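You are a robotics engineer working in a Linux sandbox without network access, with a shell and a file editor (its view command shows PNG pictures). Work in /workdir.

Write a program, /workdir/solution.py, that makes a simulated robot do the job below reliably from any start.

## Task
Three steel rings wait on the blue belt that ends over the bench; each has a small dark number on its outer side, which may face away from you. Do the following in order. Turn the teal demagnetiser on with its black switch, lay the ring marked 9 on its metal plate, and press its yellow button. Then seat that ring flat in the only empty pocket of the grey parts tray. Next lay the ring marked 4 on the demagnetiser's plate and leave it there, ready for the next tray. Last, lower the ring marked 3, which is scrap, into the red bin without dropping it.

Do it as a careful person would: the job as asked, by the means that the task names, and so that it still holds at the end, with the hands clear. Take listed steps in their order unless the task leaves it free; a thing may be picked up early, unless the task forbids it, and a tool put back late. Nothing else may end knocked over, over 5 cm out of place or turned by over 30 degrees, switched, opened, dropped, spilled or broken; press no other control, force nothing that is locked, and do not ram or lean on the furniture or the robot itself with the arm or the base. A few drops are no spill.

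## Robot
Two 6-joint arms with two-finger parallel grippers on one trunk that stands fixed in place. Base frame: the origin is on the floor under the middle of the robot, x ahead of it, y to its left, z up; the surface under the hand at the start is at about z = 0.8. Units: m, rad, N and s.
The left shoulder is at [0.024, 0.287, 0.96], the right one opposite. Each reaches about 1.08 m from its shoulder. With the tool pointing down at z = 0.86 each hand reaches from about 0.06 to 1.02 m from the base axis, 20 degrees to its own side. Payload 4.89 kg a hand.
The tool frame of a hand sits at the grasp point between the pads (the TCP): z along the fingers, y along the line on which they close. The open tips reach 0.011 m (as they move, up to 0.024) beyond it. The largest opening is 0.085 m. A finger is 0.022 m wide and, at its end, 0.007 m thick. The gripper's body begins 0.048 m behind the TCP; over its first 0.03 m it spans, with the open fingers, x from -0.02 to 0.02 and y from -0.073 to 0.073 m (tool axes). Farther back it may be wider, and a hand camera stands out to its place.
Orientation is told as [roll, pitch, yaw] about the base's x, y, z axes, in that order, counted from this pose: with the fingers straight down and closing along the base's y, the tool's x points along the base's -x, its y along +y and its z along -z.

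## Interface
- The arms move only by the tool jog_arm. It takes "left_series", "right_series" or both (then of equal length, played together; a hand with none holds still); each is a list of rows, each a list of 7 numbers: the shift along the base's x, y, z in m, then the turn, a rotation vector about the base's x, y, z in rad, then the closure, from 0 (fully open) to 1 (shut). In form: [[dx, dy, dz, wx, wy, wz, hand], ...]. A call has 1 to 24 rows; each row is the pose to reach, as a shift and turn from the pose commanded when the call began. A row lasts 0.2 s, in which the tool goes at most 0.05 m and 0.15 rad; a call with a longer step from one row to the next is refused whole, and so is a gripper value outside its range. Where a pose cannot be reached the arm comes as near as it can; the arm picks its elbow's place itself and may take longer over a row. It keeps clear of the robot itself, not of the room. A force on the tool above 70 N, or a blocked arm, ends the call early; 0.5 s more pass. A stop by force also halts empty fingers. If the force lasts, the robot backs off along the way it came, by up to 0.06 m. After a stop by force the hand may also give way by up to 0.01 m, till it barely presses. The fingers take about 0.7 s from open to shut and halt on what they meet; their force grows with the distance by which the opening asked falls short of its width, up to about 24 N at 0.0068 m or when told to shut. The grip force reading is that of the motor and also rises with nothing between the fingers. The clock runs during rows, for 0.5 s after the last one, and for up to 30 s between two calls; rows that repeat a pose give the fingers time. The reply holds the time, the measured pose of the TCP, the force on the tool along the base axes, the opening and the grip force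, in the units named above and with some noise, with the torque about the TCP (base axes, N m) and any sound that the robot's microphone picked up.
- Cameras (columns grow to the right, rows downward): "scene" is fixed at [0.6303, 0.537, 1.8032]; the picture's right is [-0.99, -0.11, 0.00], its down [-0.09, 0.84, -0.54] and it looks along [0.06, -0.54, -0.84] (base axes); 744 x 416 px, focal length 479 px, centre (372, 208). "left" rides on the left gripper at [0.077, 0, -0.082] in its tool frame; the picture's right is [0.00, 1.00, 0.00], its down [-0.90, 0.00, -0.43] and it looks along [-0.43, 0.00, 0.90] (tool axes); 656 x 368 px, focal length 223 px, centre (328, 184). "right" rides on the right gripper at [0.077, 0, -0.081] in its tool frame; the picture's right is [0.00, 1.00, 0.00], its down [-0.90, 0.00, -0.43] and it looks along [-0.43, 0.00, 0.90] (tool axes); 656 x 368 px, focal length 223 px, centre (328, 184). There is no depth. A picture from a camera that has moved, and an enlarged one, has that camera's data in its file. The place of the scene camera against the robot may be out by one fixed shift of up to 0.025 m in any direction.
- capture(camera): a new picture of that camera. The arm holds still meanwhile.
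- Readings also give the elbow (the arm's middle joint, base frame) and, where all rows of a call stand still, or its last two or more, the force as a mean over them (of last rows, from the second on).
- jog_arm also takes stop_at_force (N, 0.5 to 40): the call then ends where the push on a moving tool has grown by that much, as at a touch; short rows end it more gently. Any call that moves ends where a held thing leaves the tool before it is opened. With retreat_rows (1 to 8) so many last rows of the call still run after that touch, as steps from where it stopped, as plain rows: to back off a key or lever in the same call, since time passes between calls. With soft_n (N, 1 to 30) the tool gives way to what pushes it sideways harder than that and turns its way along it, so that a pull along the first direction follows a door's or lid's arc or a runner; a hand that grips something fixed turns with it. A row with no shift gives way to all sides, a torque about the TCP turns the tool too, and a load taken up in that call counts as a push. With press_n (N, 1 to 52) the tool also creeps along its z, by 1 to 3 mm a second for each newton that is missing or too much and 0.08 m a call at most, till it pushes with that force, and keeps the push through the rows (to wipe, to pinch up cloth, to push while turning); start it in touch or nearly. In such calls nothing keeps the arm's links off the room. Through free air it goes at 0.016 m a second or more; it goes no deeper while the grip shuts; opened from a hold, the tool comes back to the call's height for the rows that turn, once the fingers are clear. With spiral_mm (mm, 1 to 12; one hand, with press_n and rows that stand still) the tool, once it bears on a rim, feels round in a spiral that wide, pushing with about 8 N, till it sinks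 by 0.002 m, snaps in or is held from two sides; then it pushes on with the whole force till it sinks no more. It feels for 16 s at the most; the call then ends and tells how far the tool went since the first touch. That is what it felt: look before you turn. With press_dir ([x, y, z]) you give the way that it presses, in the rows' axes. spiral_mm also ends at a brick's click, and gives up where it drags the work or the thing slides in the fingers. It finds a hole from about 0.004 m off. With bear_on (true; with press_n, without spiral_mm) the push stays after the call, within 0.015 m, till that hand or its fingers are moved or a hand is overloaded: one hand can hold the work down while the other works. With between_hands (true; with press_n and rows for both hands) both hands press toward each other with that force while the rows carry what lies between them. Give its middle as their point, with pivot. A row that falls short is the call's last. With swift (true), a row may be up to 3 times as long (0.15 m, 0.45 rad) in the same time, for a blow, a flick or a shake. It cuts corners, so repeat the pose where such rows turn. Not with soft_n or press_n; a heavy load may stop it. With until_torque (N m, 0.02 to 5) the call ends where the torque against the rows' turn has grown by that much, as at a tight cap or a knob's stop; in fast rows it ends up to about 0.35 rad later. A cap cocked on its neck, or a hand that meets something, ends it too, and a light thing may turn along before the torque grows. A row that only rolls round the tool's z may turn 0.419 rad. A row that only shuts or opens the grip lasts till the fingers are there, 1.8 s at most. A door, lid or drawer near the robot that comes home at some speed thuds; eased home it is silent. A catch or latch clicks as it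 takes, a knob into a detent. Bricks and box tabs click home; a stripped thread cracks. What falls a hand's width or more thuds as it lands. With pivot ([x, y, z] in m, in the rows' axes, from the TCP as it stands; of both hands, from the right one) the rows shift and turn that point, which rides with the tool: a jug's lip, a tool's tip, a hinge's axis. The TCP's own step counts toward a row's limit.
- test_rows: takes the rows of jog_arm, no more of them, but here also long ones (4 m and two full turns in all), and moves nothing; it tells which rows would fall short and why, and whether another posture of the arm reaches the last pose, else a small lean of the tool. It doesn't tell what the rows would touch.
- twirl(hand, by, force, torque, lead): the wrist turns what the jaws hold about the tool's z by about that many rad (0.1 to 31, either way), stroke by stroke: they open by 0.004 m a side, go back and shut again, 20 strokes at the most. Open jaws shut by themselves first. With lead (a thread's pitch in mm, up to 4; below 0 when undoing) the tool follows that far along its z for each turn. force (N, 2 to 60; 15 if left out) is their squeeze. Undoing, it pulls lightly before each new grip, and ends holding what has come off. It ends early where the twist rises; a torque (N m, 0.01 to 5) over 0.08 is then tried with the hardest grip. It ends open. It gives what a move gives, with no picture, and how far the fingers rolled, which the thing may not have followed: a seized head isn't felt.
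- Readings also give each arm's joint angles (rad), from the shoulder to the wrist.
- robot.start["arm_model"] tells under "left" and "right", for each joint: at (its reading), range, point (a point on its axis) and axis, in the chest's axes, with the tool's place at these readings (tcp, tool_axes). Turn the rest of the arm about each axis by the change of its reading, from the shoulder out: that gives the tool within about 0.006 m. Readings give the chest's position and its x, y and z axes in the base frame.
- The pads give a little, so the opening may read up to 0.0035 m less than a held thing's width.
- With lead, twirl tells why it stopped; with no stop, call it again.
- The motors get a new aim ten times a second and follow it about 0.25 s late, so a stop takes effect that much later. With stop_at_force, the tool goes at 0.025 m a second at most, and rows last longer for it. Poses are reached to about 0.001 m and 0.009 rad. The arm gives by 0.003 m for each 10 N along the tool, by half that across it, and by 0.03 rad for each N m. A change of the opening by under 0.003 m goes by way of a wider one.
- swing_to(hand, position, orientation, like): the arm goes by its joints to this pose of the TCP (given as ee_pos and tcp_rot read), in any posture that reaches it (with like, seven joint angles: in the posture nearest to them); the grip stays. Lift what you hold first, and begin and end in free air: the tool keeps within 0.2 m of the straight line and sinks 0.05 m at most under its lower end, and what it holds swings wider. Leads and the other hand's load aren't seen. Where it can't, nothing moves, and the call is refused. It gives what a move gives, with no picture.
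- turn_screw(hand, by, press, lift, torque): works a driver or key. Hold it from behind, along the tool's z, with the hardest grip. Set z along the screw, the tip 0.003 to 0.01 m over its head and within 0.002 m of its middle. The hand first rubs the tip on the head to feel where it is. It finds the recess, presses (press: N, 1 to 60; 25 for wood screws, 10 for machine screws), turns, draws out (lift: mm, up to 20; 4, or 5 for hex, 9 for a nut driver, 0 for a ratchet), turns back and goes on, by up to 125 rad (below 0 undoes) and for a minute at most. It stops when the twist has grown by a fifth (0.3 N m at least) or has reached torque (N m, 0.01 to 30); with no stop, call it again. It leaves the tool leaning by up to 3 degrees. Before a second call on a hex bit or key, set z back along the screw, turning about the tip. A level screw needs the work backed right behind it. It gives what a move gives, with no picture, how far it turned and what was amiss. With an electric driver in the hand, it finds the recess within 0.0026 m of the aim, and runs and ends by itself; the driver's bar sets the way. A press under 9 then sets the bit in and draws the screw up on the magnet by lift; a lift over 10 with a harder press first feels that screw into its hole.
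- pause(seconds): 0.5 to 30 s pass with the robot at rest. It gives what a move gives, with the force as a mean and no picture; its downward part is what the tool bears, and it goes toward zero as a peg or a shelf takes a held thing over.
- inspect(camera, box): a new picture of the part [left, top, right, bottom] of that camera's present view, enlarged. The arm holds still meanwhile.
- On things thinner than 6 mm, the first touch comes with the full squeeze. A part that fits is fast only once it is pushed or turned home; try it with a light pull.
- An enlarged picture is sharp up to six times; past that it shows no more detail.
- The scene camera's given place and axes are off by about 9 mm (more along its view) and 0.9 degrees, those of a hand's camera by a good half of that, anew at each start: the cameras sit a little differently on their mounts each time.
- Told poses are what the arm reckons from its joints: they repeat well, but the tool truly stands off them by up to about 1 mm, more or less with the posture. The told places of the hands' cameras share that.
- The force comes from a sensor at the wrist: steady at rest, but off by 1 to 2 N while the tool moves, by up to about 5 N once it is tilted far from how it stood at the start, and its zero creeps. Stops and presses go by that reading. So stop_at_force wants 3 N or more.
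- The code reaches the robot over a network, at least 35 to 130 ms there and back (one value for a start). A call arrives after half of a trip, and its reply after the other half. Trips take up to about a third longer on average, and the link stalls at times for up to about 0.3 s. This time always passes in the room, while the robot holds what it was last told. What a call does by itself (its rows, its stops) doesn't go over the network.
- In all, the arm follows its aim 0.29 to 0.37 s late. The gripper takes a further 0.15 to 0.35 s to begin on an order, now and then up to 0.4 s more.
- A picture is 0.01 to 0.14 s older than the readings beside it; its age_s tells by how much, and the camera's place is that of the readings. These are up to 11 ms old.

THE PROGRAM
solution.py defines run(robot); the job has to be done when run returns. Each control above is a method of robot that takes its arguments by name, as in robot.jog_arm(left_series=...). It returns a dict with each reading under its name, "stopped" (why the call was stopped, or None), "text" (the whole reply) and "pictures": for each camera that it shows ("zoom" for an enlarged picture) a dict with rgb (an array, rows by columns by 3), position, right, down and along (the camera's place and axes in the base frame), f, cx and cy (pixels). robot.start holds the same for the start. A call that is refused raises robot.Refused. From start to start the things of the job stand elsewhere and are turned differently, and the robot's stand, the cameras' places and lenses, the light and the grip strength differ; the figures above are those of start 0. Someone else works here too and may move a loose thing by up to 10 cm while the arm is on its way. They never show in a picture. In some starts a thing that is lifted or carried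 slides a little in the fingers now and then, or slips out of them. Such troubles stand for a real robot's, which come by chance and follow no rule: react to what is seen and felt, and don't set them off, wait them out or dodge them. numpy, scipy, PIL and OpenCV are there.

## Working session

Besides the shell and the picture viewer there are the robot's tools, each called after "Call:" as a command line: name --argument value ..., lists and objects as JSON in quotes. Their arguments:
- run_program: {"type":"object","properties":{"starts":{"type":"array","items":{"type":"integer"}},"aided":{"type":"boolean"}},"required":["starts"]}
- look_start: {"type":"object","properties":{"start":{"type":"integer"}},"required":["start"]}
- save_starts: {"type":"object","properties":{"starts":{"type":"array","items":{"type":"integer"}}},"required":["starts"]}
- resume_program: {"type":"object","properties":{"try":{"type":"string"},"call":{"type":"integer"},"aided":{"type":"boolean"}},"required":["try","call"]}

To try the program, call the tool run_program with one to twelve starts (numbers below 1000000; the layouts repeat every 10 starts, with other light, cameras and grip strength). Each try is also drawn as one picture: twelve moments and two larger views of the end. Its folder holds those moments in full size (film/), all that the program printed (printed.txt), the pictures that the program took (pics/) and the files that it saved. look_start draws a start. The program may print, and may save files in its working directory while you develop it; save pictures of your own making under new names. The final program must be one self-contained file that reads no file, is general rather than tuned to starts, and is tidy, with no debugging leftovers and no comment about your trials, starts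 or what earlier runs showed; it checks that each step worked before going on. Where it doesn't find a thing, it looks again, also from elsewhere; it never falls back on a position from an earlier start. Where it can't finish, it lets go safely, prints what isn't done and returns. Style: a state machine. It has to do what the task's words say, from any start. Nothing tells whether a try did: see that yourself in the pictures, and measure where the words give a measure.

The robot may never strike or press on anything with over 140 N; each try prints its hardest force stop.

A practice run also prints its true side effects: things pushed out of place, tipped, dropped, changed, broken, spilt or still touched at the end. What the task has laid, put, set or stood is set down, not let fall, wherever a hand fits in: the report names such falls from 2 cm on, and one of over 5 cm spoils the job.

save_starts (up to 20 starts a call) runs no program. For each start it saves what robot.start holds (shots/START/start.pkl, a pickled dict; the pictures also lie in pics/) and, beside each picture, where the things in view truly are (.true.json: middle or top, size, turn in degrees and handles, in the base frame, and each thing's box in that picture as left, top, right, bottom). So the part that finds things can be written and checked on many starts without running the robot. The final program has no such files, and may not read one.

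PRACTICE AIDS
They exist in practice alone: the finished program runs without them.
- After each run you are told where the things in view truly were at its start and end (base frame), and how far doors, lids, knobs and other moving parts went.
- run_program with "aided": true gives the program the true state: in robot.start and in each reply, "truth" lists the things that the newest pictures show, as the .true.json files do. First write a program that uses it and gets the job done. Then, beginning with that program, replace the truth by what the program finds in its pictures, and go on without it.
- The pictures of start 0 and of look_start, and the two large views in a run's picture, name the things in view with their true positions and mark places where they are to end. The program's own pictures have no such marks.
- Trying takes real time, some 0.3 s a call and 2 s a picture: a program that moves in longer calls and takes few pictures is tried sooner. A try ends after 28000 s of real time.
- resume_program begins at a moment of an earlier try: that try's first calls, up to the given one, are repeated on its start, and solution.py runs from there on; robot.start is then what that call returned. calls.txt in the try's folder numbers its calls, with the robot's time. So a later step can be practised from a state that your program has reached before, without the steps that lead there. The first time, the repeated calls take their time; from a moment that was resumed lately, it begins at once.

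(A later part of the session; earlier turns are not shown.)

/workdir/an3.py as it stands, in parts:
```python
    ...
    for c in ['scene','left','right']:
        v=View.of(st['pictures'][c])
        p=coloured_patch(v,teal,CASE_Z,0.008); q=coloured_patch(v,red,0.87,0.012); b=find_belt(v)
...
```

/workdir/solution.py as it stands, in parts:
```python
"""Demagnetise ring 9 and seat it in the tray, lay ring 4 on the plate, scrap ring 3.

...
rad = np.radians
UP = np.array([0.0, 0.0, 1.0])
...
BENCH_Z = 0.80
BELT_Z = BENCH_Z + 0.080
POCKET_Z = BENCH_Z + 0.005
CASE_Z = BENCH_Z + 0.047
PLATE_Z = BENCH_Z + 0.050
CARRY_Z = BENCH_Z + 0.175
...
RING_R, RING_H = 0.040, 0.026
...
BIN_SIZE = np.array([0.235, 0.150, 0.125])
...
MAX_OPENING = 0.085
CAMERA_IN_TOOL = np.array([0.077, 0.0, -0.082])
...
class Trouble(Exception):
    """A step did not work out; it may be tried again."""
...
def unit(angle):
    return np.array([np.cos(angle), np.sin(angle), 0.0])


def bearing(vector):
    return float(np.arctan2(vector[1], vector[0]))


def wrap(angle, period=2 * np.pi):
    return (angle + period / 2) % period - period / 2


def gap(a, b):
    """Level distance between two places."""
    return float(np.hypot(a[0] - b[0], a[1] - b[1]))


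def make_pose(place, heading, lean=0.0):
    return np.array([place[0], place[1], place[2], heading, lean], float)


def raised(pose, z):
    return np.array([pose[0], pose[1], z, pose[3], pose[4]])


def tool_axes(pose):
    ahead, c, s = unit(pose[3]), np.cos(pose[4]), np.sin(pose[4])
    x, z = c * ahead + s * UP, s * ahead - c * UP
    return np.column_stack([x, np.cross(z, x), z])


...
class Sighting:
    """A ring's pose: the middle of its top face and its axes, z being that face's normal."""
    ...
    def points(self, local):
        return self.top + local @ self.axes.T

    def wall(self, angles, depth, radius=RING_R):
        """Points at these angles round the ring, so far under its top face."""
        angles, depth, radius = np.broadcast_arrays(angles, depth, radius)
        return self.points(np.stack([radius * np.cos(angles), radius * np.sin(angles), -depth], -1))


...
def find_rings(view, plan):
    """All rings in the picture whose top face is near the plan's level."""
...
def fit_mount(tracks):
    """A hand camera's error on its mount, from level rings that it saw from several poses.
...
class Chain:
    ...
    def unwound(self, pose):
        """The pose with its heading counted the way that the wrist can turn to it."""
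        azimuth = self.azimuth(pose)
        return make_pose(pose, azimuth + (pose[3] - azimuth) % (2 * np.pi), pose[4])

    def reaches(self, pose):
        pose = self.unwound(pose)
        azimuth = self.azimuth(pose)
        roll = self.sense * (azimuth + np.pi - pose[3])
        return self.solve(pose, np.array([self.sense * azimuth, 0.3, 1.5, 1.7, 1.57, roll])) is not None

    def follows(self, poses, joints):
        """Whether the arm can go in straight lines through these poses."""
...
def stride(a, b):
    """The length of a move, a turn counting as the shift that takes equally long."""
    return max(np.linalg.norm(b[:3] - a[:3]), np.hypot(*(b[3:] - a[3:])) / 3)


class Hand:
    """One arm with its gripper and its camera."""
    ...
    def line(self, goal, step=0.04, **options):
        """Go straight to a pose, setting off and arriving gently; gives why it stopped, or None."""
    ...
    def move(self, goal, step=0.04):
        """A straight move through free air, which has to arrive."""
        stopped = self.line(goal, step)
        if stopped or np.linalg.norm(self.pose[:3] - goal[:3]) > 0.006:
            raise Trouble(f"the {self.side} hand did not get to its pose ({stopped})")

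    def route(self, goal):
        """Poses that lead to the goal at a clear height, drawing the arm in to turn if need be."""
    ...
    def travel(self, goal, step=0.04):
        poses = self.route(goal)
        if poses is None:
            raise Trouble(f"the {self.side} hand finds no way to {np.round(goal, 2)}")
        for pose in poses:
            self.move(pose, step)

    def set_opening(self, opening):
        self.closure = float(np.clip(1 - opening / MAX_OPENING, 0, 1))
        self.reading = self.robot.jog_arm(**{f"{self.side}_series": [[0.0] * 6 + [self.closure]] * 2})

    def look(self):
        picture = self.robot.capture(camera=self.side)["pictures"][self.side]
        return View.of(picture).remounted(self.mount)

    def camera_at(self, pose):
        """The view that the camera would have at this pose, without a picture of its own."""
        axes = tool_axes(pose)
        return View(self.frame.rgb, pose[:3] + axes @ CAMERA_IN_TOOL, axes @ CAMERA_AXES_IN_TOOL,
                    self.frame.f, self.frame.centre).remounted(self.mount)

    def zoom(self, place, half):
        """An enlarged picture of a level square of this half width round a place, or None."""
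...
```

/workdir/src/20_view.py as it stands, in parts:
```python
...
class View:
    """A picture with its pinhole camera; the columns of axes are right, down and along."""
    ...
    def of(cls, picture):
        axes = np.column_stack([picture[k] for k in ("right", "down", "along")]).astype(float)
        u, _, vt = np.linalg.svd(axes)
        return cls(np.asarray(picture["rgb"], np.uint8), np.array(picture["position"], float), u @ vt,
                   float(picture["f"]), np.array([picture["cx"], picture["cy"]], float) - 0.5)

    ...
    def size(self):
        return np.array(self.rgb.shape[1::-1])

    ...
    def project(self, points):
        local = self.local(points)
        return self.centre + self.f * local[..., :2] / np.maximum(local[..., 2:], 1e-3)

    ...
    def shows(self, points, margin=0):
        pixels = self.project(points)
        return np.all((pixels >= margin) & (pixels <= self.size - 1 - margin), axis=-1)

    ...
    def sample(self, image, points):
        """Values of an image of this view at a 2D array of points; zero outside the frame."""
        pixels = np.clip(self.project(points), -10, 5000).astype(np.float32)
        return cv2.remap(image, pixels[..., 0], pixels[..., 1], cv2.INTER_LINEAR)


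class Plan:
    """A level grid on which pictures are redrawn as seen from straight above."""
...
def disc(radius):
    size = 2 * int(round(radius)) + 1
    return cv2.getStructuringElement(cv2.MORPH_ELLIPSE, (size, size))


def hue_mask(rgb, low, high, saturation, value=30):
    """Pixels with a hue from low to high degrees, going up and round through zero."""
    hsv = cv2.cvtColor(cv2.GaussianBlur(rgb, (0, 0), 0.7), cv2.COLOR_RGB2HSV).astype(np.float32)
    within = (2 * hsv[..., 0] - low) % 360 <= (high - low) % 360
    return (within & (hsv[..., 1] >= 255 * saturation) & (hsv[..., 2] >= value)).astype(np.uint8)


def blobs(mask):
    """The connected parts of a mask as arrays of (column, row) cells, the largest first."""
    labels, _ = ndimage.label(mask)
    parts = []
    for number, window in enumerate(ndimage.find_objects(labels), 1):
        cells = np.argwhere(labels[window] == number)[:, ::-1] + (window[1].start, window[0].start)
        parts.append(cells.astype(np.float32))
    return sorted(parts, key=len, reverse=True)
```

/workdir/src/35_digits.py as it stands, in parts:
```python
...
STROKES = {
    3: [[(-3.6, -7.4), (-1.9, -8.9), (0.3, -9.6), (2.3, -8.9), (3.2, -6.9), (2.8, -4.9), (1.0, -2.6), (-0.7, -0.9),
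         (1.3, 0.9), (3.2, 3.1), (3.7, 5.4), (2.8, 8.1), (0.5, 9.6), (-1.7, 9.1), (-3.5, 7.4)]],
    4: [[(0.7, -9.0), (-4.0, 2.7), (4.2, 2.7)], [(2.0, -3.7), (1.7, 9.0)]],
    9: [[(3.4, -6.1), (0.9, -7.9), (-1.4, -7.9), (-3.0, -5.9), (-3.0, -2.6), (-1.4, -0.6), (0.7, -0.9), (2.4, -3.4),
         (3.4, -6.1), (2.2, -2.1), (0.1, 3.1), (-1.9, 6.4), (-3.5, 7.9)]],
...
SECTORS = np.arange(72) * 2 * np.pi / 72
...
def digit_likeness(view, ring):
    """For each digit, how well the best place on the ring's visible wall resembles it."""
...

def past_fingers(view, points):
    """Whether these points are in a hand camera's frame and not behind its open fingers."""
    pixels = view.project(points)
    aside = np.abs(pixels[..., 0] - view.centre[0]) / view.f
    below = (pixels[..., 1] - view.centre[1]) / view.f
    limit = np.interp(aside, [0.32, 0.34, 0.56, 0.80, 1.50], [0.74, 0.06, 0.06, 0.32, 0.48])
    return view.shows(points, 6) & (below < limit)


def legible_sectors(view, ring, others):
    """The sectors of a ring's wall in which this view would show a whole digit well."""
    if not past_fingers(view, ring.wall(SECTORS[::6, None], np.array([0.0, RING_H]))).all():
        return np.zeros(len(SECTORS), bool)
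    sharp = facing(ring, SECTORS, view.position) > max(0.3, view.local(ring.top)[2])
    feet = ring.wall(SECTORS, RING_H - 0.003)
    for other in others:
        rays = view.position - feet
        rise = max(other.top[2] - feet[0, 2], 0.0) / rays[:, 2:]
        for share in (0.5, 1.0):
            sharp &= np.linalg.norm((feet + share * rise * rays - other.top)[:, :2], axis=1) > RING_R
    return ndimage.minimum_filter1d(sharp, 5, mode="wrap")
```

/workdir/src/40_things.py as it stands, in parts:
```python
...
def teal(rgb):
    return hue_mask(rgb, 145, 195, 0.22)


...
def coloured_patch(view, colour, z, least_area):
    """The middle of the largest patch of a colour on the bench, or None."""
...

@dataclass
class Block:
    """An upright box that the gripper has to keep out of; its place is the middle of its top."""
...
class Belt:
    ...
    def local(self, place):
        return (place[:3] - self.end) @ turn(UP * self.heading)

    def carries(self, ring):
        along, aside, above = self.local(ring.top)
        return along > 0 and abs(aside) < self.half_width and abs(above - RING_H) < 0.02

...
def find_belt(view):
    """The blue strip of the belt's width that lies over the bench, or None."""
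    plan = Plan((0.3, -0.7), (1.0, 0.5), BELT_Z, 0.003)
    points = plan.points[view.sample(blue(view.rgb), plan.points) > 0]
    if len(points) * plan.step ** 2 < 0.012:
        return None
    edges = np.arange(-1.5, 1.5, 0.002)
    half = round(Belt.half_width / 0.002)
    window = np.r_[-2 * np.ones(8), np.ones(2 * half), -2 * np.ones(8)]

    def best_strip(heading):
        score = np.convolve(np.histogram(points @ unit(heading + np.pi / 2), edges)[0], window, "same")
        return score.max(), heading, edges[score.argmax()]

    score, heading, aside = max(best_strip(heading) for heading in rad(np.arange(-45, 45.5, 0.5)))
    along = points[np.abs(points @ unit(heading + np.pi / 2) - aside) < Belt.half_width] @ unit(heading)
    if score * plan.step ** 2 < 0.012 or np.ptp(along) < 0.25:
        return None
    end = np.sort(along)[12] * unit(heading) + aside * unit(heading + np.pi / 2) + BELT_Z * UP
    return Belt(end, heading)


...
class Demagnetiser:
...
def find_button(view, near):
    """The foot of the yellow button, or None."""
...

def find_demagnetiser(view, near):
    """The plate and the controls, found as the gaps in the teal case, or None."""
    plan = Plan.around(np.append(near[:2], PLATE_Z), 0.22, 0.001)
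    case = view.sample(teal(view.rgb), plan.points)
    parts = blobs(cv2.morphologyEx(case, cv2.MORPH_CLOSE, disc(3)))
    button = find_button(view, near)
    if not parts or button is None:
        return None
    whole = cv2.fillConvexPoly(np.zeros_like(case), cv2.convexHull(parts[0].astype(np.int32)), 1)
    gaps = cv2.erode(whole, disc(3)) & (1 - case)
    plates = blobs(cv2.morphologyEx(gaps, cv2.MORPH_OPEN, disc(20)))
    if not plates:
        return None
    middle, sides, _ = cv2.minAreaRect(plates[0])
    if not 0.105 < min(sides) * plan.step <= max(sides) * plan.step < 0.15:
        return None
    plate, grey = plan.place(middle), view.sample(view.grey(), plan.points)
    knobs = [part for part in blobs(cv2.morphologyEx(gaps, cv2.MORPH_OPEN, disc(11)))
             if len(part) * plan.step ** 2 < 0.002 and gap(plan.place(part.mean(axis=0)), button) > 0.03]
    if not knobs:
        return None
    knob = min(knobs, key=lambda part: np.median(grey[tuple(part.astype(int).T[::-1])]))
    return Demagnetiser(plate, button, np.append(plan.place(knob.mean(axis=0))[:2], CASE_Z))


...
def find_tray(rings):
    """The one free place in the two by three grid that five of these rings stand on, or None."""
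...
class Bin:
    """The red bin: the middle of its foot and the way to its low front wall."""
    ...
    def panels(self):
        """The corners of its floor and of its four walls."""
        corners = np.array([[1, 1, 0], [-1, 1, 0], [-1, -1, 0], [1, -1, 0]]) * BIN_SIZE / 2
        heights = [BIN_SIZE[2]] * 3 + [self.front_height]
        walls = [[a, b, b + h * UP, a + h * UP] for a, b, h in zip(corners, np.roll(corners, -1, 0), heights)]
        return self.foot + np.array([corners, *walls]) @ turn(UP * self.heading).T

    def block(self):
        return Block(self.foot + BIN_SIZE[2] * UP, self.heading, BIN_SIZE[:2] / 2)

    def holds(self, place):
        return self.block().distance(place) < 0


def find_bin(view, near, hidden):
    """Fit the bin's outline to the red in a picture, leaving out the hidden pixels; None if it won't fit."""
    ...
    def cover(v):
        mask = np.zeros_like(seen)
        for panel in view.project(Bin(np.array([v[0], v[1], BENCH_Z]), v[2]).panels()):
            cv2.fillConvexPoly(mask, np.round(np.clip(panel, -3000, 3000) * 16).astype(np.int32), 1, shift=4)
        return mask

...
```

View /workdir/v/a.png

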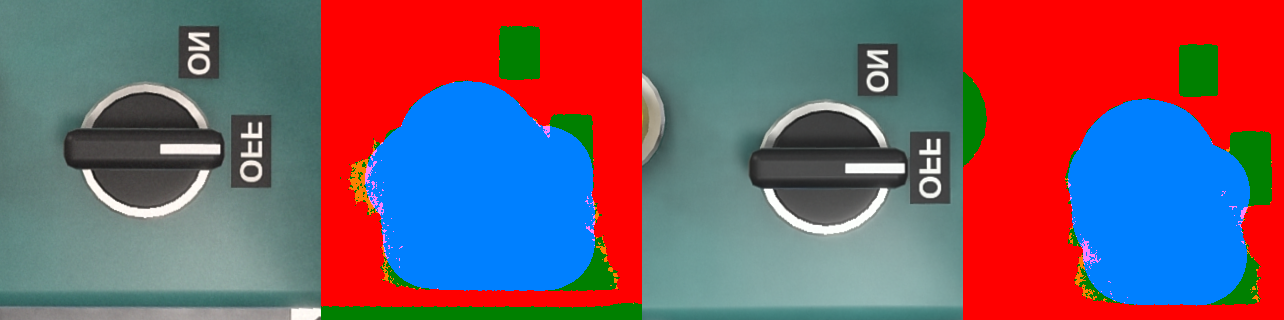

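```bash
cd /workdir; python3 - <<'EOF'
import re
p='src/20_view.py'; s=open(p).read()
a=s.index('def hue_mask'); b=s.index('def blobs')
s=s[:a]+'''def hue_mask(rgb, low, high, saturation, value=30):
    """Pixels with a hue from low up to high degrees, once the picture's colour cast is taken out."""
    smooth = cv2.GaussianBlur(rgb.astype(np.float32), (0, 0), 0.7)
    some = smooth[::4, ::4].reshape(-1, 3)
    greys = some[(np.ptp(some, axis=1) < 0.22 * some.max(axis=1)) & (some.max(axis=1) > 70)]
    if len(greys) > 0.1 * len(some):
        smooth /= np.median(greys / greys.mean(axis=1, keepdims=True), axis=0)
    hue, strength, brightness = cv2.split(cv2.cvtColor(smooth, cv2.COLOR_RGB2HSV))
    within = (hue - low) % 360 <= (high - low) % 360
    return (within & (strength >= saturation) & (brightness >= value)).astype(np.uint8)


'''+s[b:]
open(p,'w').write(s)
p='src/40_things.py'; s=open(p).read()
s=s.replace('hue_mask(rgb, 145, 195, 0.22)','hue_mask(rgb, 145, 195, 0.14)')
s=s.replace("end = np.sort(along)[12] * unit(heading)","end = (np.sort(along)[12] - 0.005) * unit(heading)")
a=s.index('def find_demagnetiser'); b=s.index('@dataclass\nclass Tray')
s=s[:a]+'''def find_knob(view, near, half, step):
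    """The foot of the switch, found as a black disc of its size, or None."""
    plan = Plan.around(np.append(near[:2], CASE_Z + 0.009), half, step)
    grey = view.sample(view.grey(), plan.points)
    case = view.sample(teal(view.rgb), plan.points) > 0
    if not case.any():
        return None
    dark = ndimage.binary_fill_holes(cv2.morphologyEx(
        (grey < 0.68 * np.median(grey[case])).astype(np.uint8), cv2.MORPH_CLOSE, disc(0.0015 / step)))
    depth = ndimage.distance_transform_edt(dark) * step
    beside_case = cv2.dilate(case.astype(np.uint8), disc(0.012 / step)) > 0
    places = [plan.place(part.mean(axis=0)) for part in blobs(depth > 0.011)
              if len(part) * step ** 2 < 0.0003 and beside_case[tuple(part.astype(int).T[::-1])].any()]
    return np.append(min(places, key=lambda place: gap(place, near))[:2], CASE_Z) if places else None


def find_demagnetiser(view, near):
    """The plate, found as the large gap in the teal case, and the controls; or None."""
    plan = Plan.around(np.append(near[:2], PLATE_Z), 0.22, 0.001)
    case = view.sample(teal(view.rgb), plan.points)
    parts = blobs(cv2.morphologyEx(case, cv2.MORPH_CLOSE, disc(3)))
    button = find_button(view, near)
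    if not parts or button is None:
        return None
    whole = cv2.fillConvexPoly(np.zeros_like(case), cv2.convexHull(parts[0].astype(np.int32)), 1)
    plates = blobs(cv2.morphologyEx(whole & (1 - case), cv2.MORPH_OPEN, disc(25)))
    switch = find_knob(view, button, 0.09, 0.001)
    if not plates or switch is None:
        return None
    middle, sides, _ = cv2.minAreaRect(plates[0])
    if not 0.105 < min(sides) * plan.step <= max(sides) * plan.step < 0.15:
        return None
    return Demagnetiser(plan.place(middle), button, switch)


def switch_bearing(view, foot):
    """The way that the white line on the switch's handle points, or None."""
    angles = rad(np.arange(0.0, 360.0, 2.0))
    rays = np.array([unit(a) for a in angles])[:, None, :] * np.linspace(0.005, 0.010, 11)[:, None]
    bright = view.sample(view.grey(), foot + Demagnetiser.handle_height * UP + rays).mean(axis=1)
    if bright.max() < 1.6 * np.median(bright):
        return None
    weight = np.maximum(bright - (bright.max() + np.median(bright)) / 2, 0)
    return float(np.angle(weight @ np.exp(1j * angles)))


'''+s[b:]
open(p,'w').write(s)
EOF
cat > src/60_job.py <<'EOF'
# ---------------------------------------------------------------- the job

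# Corners of the open gripper in the tool frame, from the fingertips back to the camera and the wrist.
GRIPPER_CORNERS = np.array([
    (x, side * y, z) for side in (-1, 1) for x, y, z in [
        (-0.011, 0.043, 0.012), (0.011, 0.043, 0.012), (0.0, 0.043, 0.012), (-0.011, 0.050, 0.012),
        (0.011, 0.050, 0.012), (-0.008, 0.056, 0.005), (0.008, 0.056, 0.005), (-0.011, 0.043, -0.010),
        (-0.011, 0.057, -0.010), (-0.012, 0.058, -0.025), (-0.018, 0.076, -0.033), (0.018, 0.076, -0.033),
        (-0.02, 0.0, -0.048), (-0.018, 0.072, -0.090), (-0.055, 0.015, -0.085), (0.092, 0.016, -0.085),
        (0.104, 0.016, -0.109), (-0.04, 0.02, -0.15), (-0.045, 0.03, -0.22)]])
ALL_HEADINGS = rad(np.arange(0.0, 360.0, 5.0))
ALL_LEANS = rad([0, 10, 20, 30, 40, 45, 50, 55, 60])
BIN_LEAN = rad(13)
BIN_SHIFT = 0.019
HOVER = 0.055
SURE_DIGIT = 0.76


@dataclass(eq=False)
class Ring:
    """One of the three rings of the job."""
    seen: Sighting
    number: int = None
    likeness: dict = field(default_factory=lambda: dict.fromkeys(STROKES, 0.0))
    searched: np.ndarray = field(default_factory=lambda: np.zeros(len(SECTORS), bool))
    hindered: list = field(default_factory=list)
    lost: bool = False


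@dataclass
class Seat:
    """Where a ring's foot is to rest, and how the hand may stand as it sets it there."""
    name: str
    foot: np.ndarray
    headings: np.ndarray
    leans: np.ndarray
    depth: float = 0.005
    shift: float = 0.0
    entry: float = 0.012

    def spot(self, heading):
        return self.foot + self.shift * unit(heading)


@dataclass
class Transfer:
    hand: Hand
    pick_heading: float
    lean: float
    seat: Seat
    seat_heading: float


class Job:
    """A state machine: each state does one step, checks it and names the next."""

    def __init__(self, robot):
        self.robot = robot
        self.left, self.right = Hand(robot, "left"), Hand(robot, "right")
        self.belt = self.demagnetiser = self.tray = self.bin = None
        self.rings = []
        self.holder = None
        self.undone = ["switch the demagnetiser on", "lay ring 9 on the plate", "press the yellow button",
                       "seat ring 9 in the tray", "lay ring 4 on the plate", "lower ring 3 into the bin"]

    # ---- the states

    def run(self):
        state, failures = self.find_equipment, 0
        while state is not None:
            try:
                state, failures = state(), 0
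            except (Trouble, self.robot.Refused) as trouble:
                failures += 1
                print(f"{state.__name__}: {trouble}")
                self.let_go()
                if failures >= 8:
                    break
        for hand in (self.left, self.right):
            self.attempt(self.park, hand)
        print("Not done: " + "; ".join(self.undone) if self.undone else "The job is done.")

    def find_equipment(self):
        self.use(self.left)
        self.locate_tray(self.left)
        if not self.left.calibrated:
            middle = np.mean([ring.top for ring in self.tray.rings], axis=0)
            self.calibrate(self.left, min(self.tray.rings, key=lambda ring: gap(ring.top, middle)))
            self.locate_tray(self.left)
        self.locate_demagnetiser()
        return self.switch_on

    def switch_on(self):
        self.use(self.left)
        pointing = self.read_switch()
        if not self.is_on(pointing):
            self.turn_switch(pointing)
            if not self.is_on(self.read_switch()):
                raise Trouble("the switch does not point to ON")
        self.tick("switch the demagnetiser on")
        return self.find_belt_rings

    def find_belt_rings(self):
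        self.use(self.right)
        self.locate_belt_rings()
        if not self.right.calibrated:
            self.calibrate(self.right, self.rings[0].seen)
            self.locate_belt_rings()
        self.locate_bin(self.right)
        return self.read_numbers

    def read_numbers(self):
        self.use(self.right)
        for ring in self.rings:
            if ring.lost:
                self.search(ring)
        while not self.assign_numbers():
            pose = self.best_reading_pose()
            if pose is None:
                self.turn_unread_ring()
                raise Trouble("two numbers were out of sight, so a ring was turned round")
            self.right.travel(pose)
            self.read_from_here()
        return self.lay_first_ring

    def lay_first_ring(self):
        self.deliver(self.ring(9), self.plate_seat)
        self.tick("lay ring 9 on the plate")
        return self.pulse

    def pulse(self):
        self.use(self.left)
        if not self.rests_on(self.ring(9), self.plate_seat(), self.left):
            return self.lay_first_ring
        self.press_button()
        if not self.rests_on(self.ring(9), self.plate_seat(), self.left):
            return self.lay_first_ring
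        self.tick("press the yellow button")
        return self.seat_first_ring

    def seat_first_ring(self):
        self.deliver(self.ring(9), self.pocket_seat)
        self.tick("seat ring 9 in the tray")
        return self.lay_second_ring

    def lay_second_ring(self):
        self.deliver(self.ring(4), self.plate_seat)
        self.tick("lay ring 4 on the plate")
        return self.scrap_third_ring

    def scrap_third_ring(self):
        self.use(self.right)
        self.locate_bin(self.right)
        self.deliver(self.ring(3), self.bin_seat)
        self.tick("lower ring 3 into the bin")
        return self.check_all

    def check_all(self):
        self.use(self.left)
        if not self.rests_on(self.ring(4), self.plate_seat(), self.left):
            self.deliver(self.ring(4), self.plate_seat)
        return None

    def tick(self, step):
        if step in self.undone:
            self.undone.remove(step)
        print(f"Done: {step}.")

    def ring(self, number):
        return next(ring for ring in self.rings if ring.number == number)

    # ---- sharing the room, and stopping safely

    def park(self, hand):
        side = 1 if hand is self.left else -1
        home = make_pose((0.5, side * 0.42, BENCH_Z + 0.36), np.pi)
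        if gap(hand.pose, home) > 0.02:
            hand.travel(home, 0.048)

    def use(self, hand):
        self.park(self.left if hand is self.right else self.right)

    def attempt(self, action, *arguments):
        try:
            action(*arguments)
        except (Trouble, self.robot.Refused) as trouble:
            print(f"{action.__name__}: {trouble}")

    def let_go(self):
        """After trouble: put down what is held, open both hands and lift them clear."""
        if self.holder is not None:
            self.attempt(self.put_aside, *self.holder)
        for hand in (self.left, self.right):
            self.attempt(self.clear, hand)
        self.holder = None

    def clear(self, hand):
        if hand.closure > 0:
            hand.set_opening(MAX_OPENING)
        if hand.pose[2] < CARRY_Z - 0.005:
            hand.line(raised(hand.pose, CARRY_Z), 0.02)

    def put_aside(self, hand, ring):
        """Set a held ring down on the belt, or else back where it was taken from."""
        ring.lost = True
        if not self.grips_ring(hand):
            ring.seen = Sighting(np.append(hand.pose[:2], ring.seen.top[2]), ring.seen.axes)
            return
        origin = Seat("its old place", ring.seen.top - RING_H * UP, ALL_HEADINGS, ALL_LEANS)
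        for seat in [*self.belt_seats(ring), origin]:
            options = self.stances(hand, ring, seat.headings, hand.pose[4], seat.spot, seat.depth)
            if options:
                return self.set_down(hand, ring, seat, min(options)[1])

    # ---- finding things

    def lookouts(self, hand, near):
        """Go through poses that look down on a place and then round about it, a picture at each."""
        outward = bearing(near[:2] - hand.chain.base[:2])
        spreads = [(0, 0), (0, 0), (-1, 0), (1, 0), (0, -1), (0, 1)]
        for k, (along, aside) in enumerate(spreads):
            target = near + 0.13 * (along * unit(0) + aside * unit(np.pi / 2))
            headings = (np.pi, np.pi / 2, outward + 0.5) if k != 1 else (np.pi / 2, outward + 0.5)
            for back, heading in itertools.product((0.0, 0.08, 0.16), headings):
                place = target - back * unit(outward) + 0.01 * unit(heading)
                pose = make_pose((place[0], place[1], max(near[2] + 0.2, CARRY_Z + 0.04)), heading)
                if hand.route(pose):
                    hand.travel(pose, 0.048 if self.holder is None else 0.03)
                    yield hand.look()
                    break

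    def rough_place(self, colour, z, least_area):
        """Where the largest patch of a colour is, by any camera; the hands go looking if need be."""
        def views():
            yield View.of(self.robot.capture(camera="scene")["pictures"]["scene"])
            yield self.left.look()
            yield self.right.look()
            for hand in (self.right, self.left) if self.holder is None else ():
                self.use(hand)
                yield from self.lookouts(hand, np.array([0.55, 0.5 * hand.chain.base[1], BENCH_Z + 0.15]))

        for view in views():
            place = coloured_patch(view, colour, z, least_area)
            if place is not None:
                return place
        raise Trouble(f"nothing {colour.__name__} is to be seen")

    def locate_demagnetiser(self):
        near = self.rough_place(teal, CASE_Z, 0.008)
        self.use(self.left)
        for view in self.lookouts(self.left, near):
            self.demagnetiser = find_demagnetiser(view, near)
            if self.demagnetiser is not None:
                return
        raise Trouble("the demagnetiser's plate and controls were not made out")

    def rings_in(self, hand, view, near, half):
        """The rings round a place in a picture, and in an enlarged one of that place."""
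        plan = Plan.around(near, half, 0.0007)
        close = hand.zoom(near, min(half, 0.16))
        rings = find_rings(close, plan) if close is not None else []
        return rings + [ring for ring in find_rings(view, plan) if all(gap(ring.top, o.top) > 0.03 for o in rings)]

    def locate_tray(self, hand):
        """The tray, known by its five rings; at first it is sought on the bench before the hand."""
        near = np.append(hand.pose[:2] + (0.07, 0.0), POCKET_Z + RING_H)
        if self.tray is not None:
            near = np.mean([ring.top for ring in self.tray.rings] + [self.tray.pocket + RING_H * UP], axis=0)
        for _ in range(2):
            rings = []
            for view in self.lookouts(hand, near):
                fresh = [ring for ring in self.rings_in(hand, view, near, 0.3) if abs(ring.top[2] - near[2]) < 0.015]
                rings = fresh + [old for old in rings if all(gap(old.top, new.top) > 0.06 for new in fresh)]
                tray = find_tray(rings[:9])
                if tray is not None:
                    self.tray = tray
                    return
            if rings:
                near = np.mean([ring.top for ring in rings], axis=0)
        raise Trouble("no tray with one empty pocket was found")

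    def locate_belt_rings(self):
        hand = self.right
        if self.belt is None:
            near = np.array([0.65, 0.65 * hand.chain.base[1], BELT_Z + 0.08])
            views = itertools.chain([hand.look()], self.lookouts(hand, near))
            self.belt = next(filter(None, map(find_belt, views)), None)
            if self.belt is None:
                raise Trouble("the blue belt was not found")
        found = []
        for k, along in enumerate((0.28, 0.38, 0.12, 0.28)):
            pose = make_pose(self.belt.place(along, -0.03, 0.2), self.belt.heading + np.pi / 2)
            if not hand.route(pose):
                continue
            hand.travel(pose, 0.048)
            view = hand.look()
            if k == 0:
                self.belt = find_belt(view) or self.belt
            ends = np.array([self.belt.place(a, side) for a in (0.0, 0.85) for side in (-0.07, 0.07)])
            plan = Plan(ends.min(axis=0), ends.max(axis=0), BELT_Z + RING_H, 0.0007)
            tiles = [self.belt.place(along + d, 0, RING_H) for d in (-0.2, 0, 0.2, 0.35)] if k else []
            for picture in itertools.chain([view], filter(None, (hand.zoom(tile, 0.12) for tile in tiles))):
                fresh = [ring for ring in find_rings(picture, plan) if self.belt.carries(ring)]
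                found = fresh + [old for old in found if all(gap(old.top, new.top) > 0.06 for new in fresh)]
                if len(found) >= 3:
                    found.sort(key=lambda ring: self.belt.local(ring.top)[0])
                    self.rings = [Ring(ring) for ring in found[:3]]
                    return
        raise Trouble(f"only {len(found)} rings were found on the belt")

    def hidden_pixels(self, hand, view):
        """The part of a hand's picture that its fingers and a held ring cover."""
        columns, rows = np.meshgrid(np.arange(view.size[0]), np.arange(view.size[1]))
        hidden = behind_fingers(view, np.stack([columns, rows], -1)).astype(np.uint8)
        if self.holder is not None:
            held = Sighting(hand.pose[:3] + 0.008 * UP, np.eye(3))
            outline = view.project(held.wall(SECTORS[:, None], np.array([0.0, RING_H + 0.008]), RING_R + 0.006))
            cv2.fillConvexPoly(hidden, cv2.convexHull(outline.reshape(-1, 2).astype(np.int32)), 1)
        return hidden > 0

    def locate_bin(self, hand):
        for _ in range(2):
            near = self.bin.foot if self.bin is not None else self.rough_place(red, BENCH_Z + 0.07, 0.012)
            if self.holder is None:
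                self.use(hand)
            for view in self.lookouts(hand, np.append(near[:2], BENCH_Z + BIN_SIZE[2])):
                found = find_bin(view, near, self.hidden_pixels(hand, view))
                if found is not None and view.shows(found.panels()).mean() > 0.7:
                    self.bin = found
                    return
            self.bin = None
        raise Trouble("the red bin was not made out")

    def sight(self, hand, top, within=0.02, half=0.055):
        """The ring near a place, from an enlarged picture: (view, sighting), or None."""
        view = hand.zoom(top, half)
        if view is not None:
            for ring in find_rings(view, Plan.around(top, half + 0.01, 0.0007)):
                if np.linalg.norm(ring.top - top) < within:
                    return view, ring
        return None

    def calibrate(self, hand, ring):
        """Learn how the camera sits on its mount, by looking at one ring from several sides."""
        hand.mount, track = np.zeros(6), []
        azimuth = hand.chain.azimuth(ring.top)
        for heading, height, lean in ((200, 0.15, 0), (200, 0.065, 0), (115, 0.065, 0), (30, 0.065, 0),
                                      (30, 0.065, 30)):
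            pose = make_pose(ring.top + height * UP, azimuth + rad(heading), rad(lean))
            if track and hand.chain.follows([hand.pose, hand.chain.unwound(pose)], hand.joints):
                hand.move(pose, 0.048)
            elif hand.route(pose):
                hand.travel(pose, 0.048)
            track += filter(None, [self.sight(hand, ring.top, 0.03, 0.065)])
        mount, misfit = fit_mount([track]) if len(track) >= 4 else (None, np.inf)
        if misfit > 0.9:
            raise Trouble(f"the {hand.side} camera's views of a ring do not agree")
        hand.mount, hand.calibrated = mount, True

    def search(self, ring):
        """Find a ring that is not where it was: it is the nearest one that is no other known ring."""
        near = ring.seen.top
        hands = sorted((self.left, self.right), key=lambda hand: gap(near, hand.chain.base))
        others = [other for other in self.rings if other is not ring]
        known = [other.seen for other in others] + self.tray.rings
        for hand in hands:
            self.use(hand)
            for view in self.lookouts(hand, near):
                level = np.append(near[:2], (BENCH_Z + BELT_Z) / 2 + RING_H)
                seen = self.rings_in(hand, view, level, 0.3)
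                strangers = [s for s in seen if all(gap(s.top, k.top) > 0.02 for k in known)]
                for stranger in sorted(strangers, key=lambda s: gap(s.top, near)):
                    closer = self.sight(hand, stranger.top, 0.03)
                    if closer is not None:
                        ring.seen, ring.lost, ring.hindered = closer[1], False, []
                        return
        raise Trouble(f"ring {ring.number} was not found again")

    # ---- reading the numbers

    def assign_numbers(self):
        """Give the rings their numbers once two are read beyond doubt; the third follows."""
        read = {}
        for ring in self.rings:
            (second, _), (score, digit) = sorted((v, k) for k, v in ring.likeness.items())[-2:]
            ring.number = digit if score > SURE_DIGIT and score > second + 0.12 else None
            if ring.number is not None:
                read.setdefault(digit, []).append(ring)
        for doubles in (group for group in read.values() if len(group) > 1):
            for ring in doubles:
                ring.number, ring.likeness = None, dict.fromkeys(STROKES, 0.0)
                ring.searched[:] = False
        missing = set(STROKES) - {ring.number for ring in self.rings}
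        if len(missing) == 1:
            self.ring(None).number = missing.pop()
        return not missing

    def fresh_sectors(self, view, ring):
        others = [other.seen for other in self.rings if other is not ring]
        return legible_sectors(view, ring.seen, others) & ~ring.searched

    def best_reading_pose(self):
        """The pose that shows the most unsearched wall for the least travel, or None."""
        hand, here, options = self.right, self.right.pose, []
        unread = [ring for ring in self.rings if ring.number is None]
        for ring, around, distance, askew in itertools.product(
                unread, rad(np.arange(0, 360, 30)), (0.13, 0.17, 0.22), rad([-80, -50, 0, 50, 80])):
            heading = around + askew
            place = ring.seen.top + distance * unit(around) - CAMERA_IN_TOOL[0] * unit(heading)
            pose = hand.chain.unwound(make_pose((place[0], place[1], CARRY_Z), heading))
            if self.belt.local(pose)[1] > -0.13:
                view = hand.camera_at(pose)
                gain = sum(np.count_nonzero(self.fresh_sectors(view, other)) for other in unread)
                if gain >= 2:
                    options.append((-gain / (1 + stride(here, pose)), len(options), pose))
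        return next((pose for _, _, pose in sorted(options) if hand.chain.reaches(pose) and hand.route(pose)), None)

    def read_from_here(self):
        hand = self.right
        for ring in self.rings:
            fresh = self.fresh_sectors(hand.camera_at(hand.pose), ring)
            if ring.number is not None or not fresh.any():
                continue
            found = self.sight(hand, ring.seen.top)
            if found is None:
                before = ring.seen
                self.search(ring)
                if gap(before.top, ring.seen.top) < 0.005:
                    ring.searched |= fresh
                return
            view, ring.seen = found
            ring.searched |= ndimage.maximum_filter1d(fresh, 1)
            scores = digit_likeness(view, ring.seen)
            if max(scores.values()) > max(ring.likeness.values()):
                ring.likeness = scores

    def turn_unread_ring(self):
        """Set an unread ring down on a clear stretch of the belt with its hidden side turned out."""
        for ring in sorted(self.rings, key=lambda ring: gap(ring.seen.top, self.right.chain.base)):
            own = Seat("the belt", ring.seen.top - RING_H * UP, ALL_HEADINGS, ALL_LEANS)
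            for seat in [*self.belt_seats(ring), own] if ring.number is None else []:
                transfer = self.plan(ring, seat, wanted_turn=rad(130))
                if transfer is not None:
                    ring.searched[:] = False
                    return self.carry_out(ring, transfer)

    # ---- the demagnetiser's controls

    def read_switch(self):
        """Look straight down on the switch; gives the way that it points."""
        hand, unit_ = self.left, self.demagnetiser
        for heading in unit_.off_bearing + np.pi + rad([0, -50, 50]):
            place = unit_.switch - CAMERA_IN_TOOL[0] * unit(heading)
            pose = make_pose((place[0], place[1], CARRY_Z), heading)
            if not hand.route(pose):
                continue
            hand.travel(pose)
            view = hand.zoom(unit_.switch + 0.02 * UP, 0.045)
            foot = find_knob(view, unit_.switch, 0.04, 0.00025) if view is not None else None
            pointing = switch_bearing(view, foot) if foot is not None else None
            if pointing is not None:
                unit_.switch = foot
                return pointing
        raise Trouble("the switch's pointer was not made out")

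    def is_on(self, pointing):
        return abs(wrap(pointing - self.demagnetiser.off_bearing - Demagnetiser.throw)) < rad(12)

    def turn_switch(self, pointing):
        hand, foot = self.left, self.demagnetiser.switch
        grip = hand.chain.unwound(make_pose(foot + (Demagnetiser.handle_height + 0.009) * UP, pointing + np.pi))
        hand.travel(raised(grip, grip[2] + 0.03))
        hand.set_opening(0.028)
        if hand.line(grip, 0.004, stop_at_force=5):
            raise Trouble("the fingers met something above the switch")
        hand.set_opening(0.0)
        if not 0.003 < hand.read("opening") < 0.014:
            raise Trouble("the switch's handle is not between the fingers")
        angle = wrap(self.demagnetiser.off_bearing + Demagnetiser.throw + rad(-3) - pointing)
        hand.line(hand.pose + [0, 0, 0, angle, 0], 0.02, until_torque=0.6)
        hand.set_opening(0.028)
        hand.move(raised(hand.pose, grip[2] + 0.04), 0.02)
        hand.set_opening(MAX_OPENING)

    def press_button(self):
        hand, unit_ = self.left, self.demagnetiser
        above = make_pose(np.append(unit_.button[:2], CARRY_Z), unit_.off_bearing + np.pi)
        hand.travel(above)
        view = hand.zoom(unit_.button + 0.02 * UP, 0.04)
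        foot = find_button(view, unit_.button) if view is not None else None
        if foot is None:
            raise Trouble("the yellow button was not seen")
        touching = make_pose(foot + (Demagnetiser.button_height + 0.024) * UP, above[3])
        hand.set_opening(0.0)
        hand.move(raised(touching, touching[2] + 0.008), 0.03)
        stopped = hand.line(raised(touching, touching[2] - 0.012), 0.001, stop_at_force=10)
        self.robot.pause(seconds=1.0)
        depth = touching[2] - hand.pose[2]
        hand.move(raised(touching, touching[2] + 0.03), 0.02)
        hand.set_opening(MAX_OPENING)
        if not stopped or depth < 0.001:
            raise Trouble("the button was not felt to go down")
        self.robot.pause(seconds=4.0)

    # ---- planning a transfer

    def plate_seat(self):
        return Seat("the plate", self.demagnetiser.plate, ALL_HEADINGS, ALL_LEANS)

    def pocket_seat(self):
        """The fingers go into two corners of the pocket, and no deeper than its rim."""
        diagonals = self.tray.heading + rad([45, 135, 225, 315])
        return Seat("the pocket", self.tray.pocket, diagonals, rad([0, 8, 15]), depth=0.0005, entry=0.035)

    def bin_seat(self):
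        """The jaws lie along the bin; the lean lifts the camera over its rim."""
        across = self.bin.heading + rad([90, -90])
        return Seat("the bin", self.bin.foot + Bin.floor_height * UP, across, np.array([BIN_LEAN]),
                    depth=0.002, shift=BIN_SHIFT, entry=BIN_SIZE[2] + 0.01)

    def belt_seats(self, ring):
        """Clear places on the belt's near part, the clearest first."""
        def room(place):
            return min([0.17] + [gap(place, other.seen.top) for other in self.rings if other is not ring])

        places = [self.belt.place(along) for along in (0.16, 0.2, 0.12, 0.24, 0.28, 0.09, 0.32)]
        return [Seat("the belt", place, ALL_HEADINGS, ALL_LEANS)
                for place in sorted(places, key=room, reverse=True) if room(place) > 0.1]

    def clearance(self, pose, ring):
        """How near the open gripper comes at this pose to the things that are known."""
        blocks = self.belt.blocks() + self.demagnetiser.blocks()
        if self.bin is not None and not self.bin.holds(pose[:3]):
            blocks.append(self.bin.block())
        others = [other.seen for other in self.rings if other is not ring] + self.tray.rings
        blocks += [Block(other.top, 0.0, (0, 0), RING_R) for other in others]
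        corners = pose[:3] + GRIPPER_CORNERS @ tool_axes(pose).T
        return min(block.distance(corners).min() for block in blocks)

    def stances(self, hand, ring, headings, lean, spot, depth):
        """(cost, heading) of each way in which the hand can hold a ring whose foot is at spot(heading)."""
        options = []
        for heading in headings:
            pose = hand.chain.unwound(make_pose(spot(heading) + (RING_H - depth) * UP, heading, lean))
            roll = abs(pose[3] - hand.chain.azimuth(pose) - np.pi)
            clearance = self.clearance(pose, ring)
            if roll > rad(168) or clearance < -0.002:
                continue
            tries = [pose, raised(pose, max(CARRY_Z, pose[2] + HOVER))]
            if all(hand.chain.reaches(p) for p in tries):
                options.append((max(0.0, 0.006 - clearance) * 1000, pose[3]))
        return options

    def plan(self, ring, seat, wanted_turn=None):
        """The hand, lean and headings that take a ring to a seat in one go, or None."""
        foot = ring.seen.top - RING_H * UP
        headings = [h for h in ALL_HEADINGS if all(abs(wrap(h - bad, np.pi)) > rad(17) for bad in ring.hindered)]
        best = None
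        for lean, hand in itertools.product(seat.leans, (self.left, self.right)):
            if max(gap(foot, hand.chain.base), gap(seat.foot, hand.chain.base)) > 0.91 + 0.25 * np.sin(lean):
                continue
            if best is not None and best[0] < 3 * lean:
                break
            picks = self.stances(hand, ring, headings, lean, lambda _: foot, seat.depth)
            drops = self.stances(hand, ring, seat.headings, lean, seat.spot, seat.depth) if picks else []
            for (pick_cost, pick), (drop_cost, drop) in itertools.product(picks, drops):
                turning = abs(drop - pick)
                cost = pick_cost + drop_cost + 3 * lean + 0.1 * abs(pick - hand.pose[3])
                cost += 0.3 * turning if wanted_turn is None else 2 * abs(turning - wanted_turn)
                if best is None or cost < best[0]:
                    best = cost, Transfer(hand, pick, lean, seat, drop)
        return best and best[1]

    # ---- moving a ring

    def deliver(self, ring, seat_now):
        """Bring a ring to a seat; by way of the belt's near part if no one grip serves for both ends."""
        if ring.lost:
            self.search(ring)
        if self.is_seated(ring.seen, seat_now()):
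            return
        transfer = self.plan(ring, seat_now())
        if transfer is None:
            first = next(filter(None, (self.plan(ring, seat) for seat in self.belt_seats(ring))), None)
            if first is not None:
                self.carry_out(ring, first)
                transfer = self.plan(ring, seat_now())
        if transfer is None:
            ring.hindered, ring.lost = [], True
            raise Trouble(f"no grip takes ring {ring.number} to {seat_now().name}")
        self.carry_out(ring, transfer)

    def carry_out(self, ring, transfer):
        self.use(transfer.hand)
        self.pick_up(ring, transfer)
        self.set_down(transfer.hand, ring, transfer.seat, transfer.seat_heading)

    def grips_ring(self, hand):
        return hand.closure > 0 and abs(hand.read("opening") - 2 * RING_R + 0.001) < 0.004

    def confirm(self, hand, ring, within):
        """Look at a ring once more; if it has gone from its place, it has to be sought."""
        found = self.sight(hand, ring.seen.top, within)
        if found is None:
            ring.lost = True
            raise Trouble(f"ring {ring.number} is not where it was")
        ring.seen = found[1]

    def pick_up(self, ring, transfer):
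        hand = transfer.hand

        def grip(height=0.0):
            return make_pose(ring.seen.top + (height - transfer.seat.depth) * UP, transfer.pick_heading, transfer.lean)

        hand.travel(grip(HOVER), 0.048)
        self.confirm(hand, ring, 0.012)
        hand.move(grip(0.027), 0.02)
        self.confirm(hand, ring, 0.004)
        hand.move(grip(0.024), 0.02)
        if hand.line(grip(), 0.003, stop_at_force=4):
            hand.line(grip(HOVER), 0.02)
            self.confirm(hand, ring, 0.003)
            ring.hindered.append(transfer.pick_heading)
            raise Trouble(f"the fingers met something beside ring {ring.number}")
        self.confirm(hand, ring, 0.003)
        hand.set_opening(0.0)
        self.holder = hand, ring
        if not self.grips_ring(hand):
            raise Trouble(f"ring {ring.number} is not between the fingers")
        hand.move(raised(hand.pose, max(CARRY_Z, hand.pose[2] + HOVER)), 0.015)

    def holding_pose(self, hand, spot, heading):
        """The pose that puts the held ring's foot level on a spot, by how it now lies in the fingers."""
        found = self.sight(hand, hand.pose[:3] + 0.003 * UP, 0.03) if self.grips_ring(hand) else None
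        if found is None:
            raise Trouble("the ring no longer sits well in the fingers")
        held, axes = found[1], hand.axes
        top, normal = axes.T @ (held.top - hand.pose[:3]), axes.T @ held.axes[:, 2]
        pose = make_pose(spot, heading, np.arctan2(normal[0], -normal[2]))
        pose[:3] += RING_H * UP - tool_axes(pose) @ (top * [1, 0, 1])
        return pose

    def set_down(self, hand, ring, seat, heading):
        for _ in range(4):
            goal = self.holding_pose(hand, seat.spot(heading), heading)
            hand.travel(raised(goal, goal[2] + seat.entry + 0.035), 0.03)
            moved = self.recheck(hand, seat)
            if moved is None:
                break
            seat = moved
            options = self.stances(hand, ring, seat.headings, goal[4], seat.spot, seat.depth)
            if not options:
                raise Trouble(f"{seat.name} now needs another grip")
            heading = min(options, key=lambda option: option[0] + abs(option[1] - heading))[1]
        else:
            raise Trouble(f"{seat.name} does not stay in its place")
        goal = self.holding_pose(hand, seat.spot(heading), heading)
        hand.move(raised(goal, goal[2] + seat.entry), 0.015)
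        stopped = seat.entry > 0.02 and hand.line(raised(goal, goal[2] + 0.008), 0.005, stop_at_force=5)
        stopped = stopped or hand.line(raised(goal, goal[2] - 0.008), 0.0015, stop_at_force=5)
        height = hand.pose[2] - goal[2]
        if not stopped or height > 0.004 or not self.grips_ring(hand):
            hand.line(raised(goal, goal[2] + seat.entry + 0.02), 0.015)
            raise Trouble(f"ring {ring.number} did not come to rest on {seat.name} ({1000 * height:.0f} mm off)")
        hand.set_opening(MAX_OPENING)
        self.holder = None
        ring.seen = Sighting(seat.spot(heading) + RING_H * UP, ring.seen.axes)
        ring.lost, ring.hindered = False, []
        hand.move(raised(hand.pose, goal[2] + 0.03), 0.01)
        hand.move(raised(hand.pose, goal[2] + max(HOVER, seat.entry)), 0.02)
        self.confirm(hand, ring, 0.02)
        if not self.is_seated(ring.seen, seat):
            raise Trouble(f"ring {ring.number} does not lie flat on {seat.name}")

    def recheck(self, hand, seat):
        """The tray and the bin are loose: gives the seat anew if it has been moved, else None."""
        if seat.name == "the bin":
            view = hand.look()
            found = find_bin(view, self.bin.foot, self.hidden_pixels(hand, view))
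            if found is None or gap(found.foot, self.bin.foot) > 0.005 or abs(
                    wrap(found.heading - self.bin.heading, np.pi)) > rad(3):
                self.locate_bin(hand)
                return self.bin_seat()
        if seat.name == "the pocket":
            level = self.tray.pocket + RING_H * UP
            seen = [s for s in find_rings(hand.look(), Plan.around(level, 0.2, 0.0007))
                    if abs(s.top[2] - level[2]) < 0.012]
            if not seen or any(min(gap(s.top, known.top) for known in self.tray.rings) > 0.003 for s in seen):
                self.locate_tray(hand)
                return self.pocket_seat()
        return None

    def is_seated(self, seen, seat):
        reach = {"the pocket": 0.008, "the bin": 0.1}.get(seat.name, 0.02)
        return gap(seen.top, seat.foot) < reach and seen.tilt < rad(4) and abs(
            seen.top[2] - RING_H - seat.foot[2]) < 0.005

    def rests_on(self, ring, seat, hand):
        """Look whether a ring still lies on its seat."""
        view = hand.camera_at(hand.pose)
        outline = ring.seen.wall(SECTORS, 0.0)
        if not past_fingers(view, outline).all() or view.local(ring.seen.top)[2] > 0.3:
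            next(self.lookouts(hand, ring.seen.top), None)
        found = self.sight(hand, ring.seen.top)
        ring.lost = found is None
        ring.seen = found[1] if found else ring.seen
        return not ring.lost and self.is_seated(ring.seen, seat)


def run(robot):
    Job(robot).run()
EOF
python3 - <<'EOF'
p='/workdir/src/35_digits.py'; s=open(p).read()
a=s.index('def past_fingers'); b=s.index('def legible_sectors')
s=s[:a]+'''def behind_fingers(view, pixels):
    """Whether the open fingers may cover these pixels of a hand camera's whole picture."""
    aside = np.abs(pixels[..., 0] - view.centre[0]) / view.f
    below = (pixels[..., 1] - view.centre[1]) / view.f
    return below > np.interp(aside, [0.32, 0.34, 0.56, 0.80, 1.50], [0.74, 0.06, 0.06, 0.32, 0.48])


def past_fingers(view, points):
    return view.shows(points, 6) & ~behind_fingers(view, view.project(points))


'''+s[b:]
open(p,'w').write(s)
EOF
cat > dbg.py <<'EOF'


# ======== development tracing (not part of the final program)
import time as _time, functools as _ft
def _trace():
    def wrapm(cls,name,show):
        f=getattr(cls,name)
        @_ft.wraps(f)
        def g(self,*a,**k):
            t=_time.process_time(); r=f(self,*a,**k)
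            try: m=show(self,a,k,r)
            except Exception as e: m='dbg err %r'%e
            if m: print('   .',name,m,'cpu %.1f'%(_time.process_time()-t) if _time.process_time()-t>1 else '')
            return r
        setattr(cls,name,g)
    P=lambda p:'[%.4f %.4f %.4f | %.0f %.1f]'%(*p[:3],np.degrees(p[3]),np.degrees(p[4]))
    S=lambda s:'(%.4f %.4f %.4f y%.0f t%.1f)'%(*s.top,np.degrees(s.yaw),np.degrees(s.tilt))
    wrapm(Hand,'jog',lambda s,a,k,r:'%s t=%.0f %s F%s M%s op %.4f %s %s %s'%(s.side[0],s.reading['clock'],P(s.pose),s.read('ft_force'),s.read('moment'),s.read('opening'),k or '',(r or '')[:110],[l for l in s.reading['text'].split('\n') if 'sound' in l or 'heard' in l] or '') if (k or r or s.closure>0) else None)
    wrapm(Hand,'set_opening',lambda s,a,k,r:'%s t=%.0f %s -> %.4f grip %.1f F%s'%(s.side[0],s.reading['clock'],a,s.read('opening'),s.read('grasp_force'),s.read('ft_force')))
    wrapm(Job,'sight',lambda s,a,k,r:S(r[1]) if r else 'None at %s'%a[1].round(3))
    wrapm(Job,'calibrate',lambda s,a,k,r:'%s %s'%((a[0].mount[:3]*1000).round(1),np.degrees(a[0].mount[3:]).round(2)))
    wrapm(Job,'locate_tray',lambda s,a,k,r:'%s %.1f'%(s.tray.pocket.round(4),np.degrees(s.tray.heading)))
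    wrapm(Job,'locate_bin',lambda s,a,k,r:'%s %.1f'%(s.bin.foot.round(4),np.degrees(s.bin.heading)))
    wrapm(Job,'locate_demagnetiser',lambda s,a,k,r:str([v.round(4) for v in vars(s.demagnetiser).values()]))
    wrapm(Job,'locate_belt_rings',lambda s,a,k,r:'%s %s'%(s.belt.end.round(3),[S(x.seen) for x in s.rings]))
    wrapm(Job,'read_switch',lambda s,a,k,r:'%s %.0f'%(s.demagnetiser.switch.round(4),np.degrees(r)))
    wrapm(Job,'read_from_here',lambda s,a,k,r:'%s %s'%(P(s.right.pose),[([int(100*v) for v in x.likeness.values()],int(x.searched.sum())) for x in s.rings]))
    wrapm(Job,'plan',lambda s,a,k,r:'%s %s pick %.0f lean %.0f drop %.0f'%(a[1].name,r.hand.side,np.degrees(r.pick_heading),np.degrees(r.lean),np.degrees(r.seat_heading)) if r else a[1].name+' None')
    wrapm(Job,'holding_pose',lambda s,a,k,r:P(r))
    wrapm(Job,'best_reading_pose',lambda s,a,k,r:None if r is not None else 'None')
    wrapm(Job,'search',lambda s,a,k,r:S(a[0].seen))
    wrapm(Job,'recheck',lambda s,a,k,r:'moved' if r else None)
_trace()
EOF
cat > mk.sh <<'EOF'
#!/bin/bash
cd /workdir; cat src/*.py > solution.py; [ "$1" = final ] || cat dbg.py >> solution.py; python3 -c "import solution"
EOF
chmod +x mk.sh; ./mk.sh; sed -i 's/print(find_switch(L\[.switch.\]\[0\],d.switch))/k=find_knob(L["switch"][0],d.switch,0.04,0.00025); print(k,switch_bearing(L["switch"][0],k))/' an3.py; python3 an3.py | cut -c1-200 | grep -v "^\[('"
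```

```text
Belt(end=array([ 0.52, -0.31,  0.88]), heading=np.float64(0.0))
Demagnetiser(plate=array([0.81849994, 0.09799994, 0.85      ]), button=array([0.76486787, 0.21677353, 0.847     ]), switch=array([0.81982531, 0.22936927, 0.847     ]))Traceback (most recent call last):
  File "/workdir/an3.py", line 15, in <module>
    k=find_knob(L["switch"][0],d.switch,0.04,0.00025); print(k,switch_bearing(L["switch"][0],k))
                                                               ~~~~~~~~~~~~~~^^^^^^^^^^^^^^^^^^
  File "/workdir/solution.py", line 579, in switch_bearing
    bright = view.sample(view.grey(), foot + Demagnetiser.handle_height * UP + rays).mean(axis=1)
                                      ~~~~~^~~~~~~~~~~~~~~~~~~~~~~~~~~~~~~~~
TypeError: unsupported operand type(s) for +: 'NoneType' and 'float'
```

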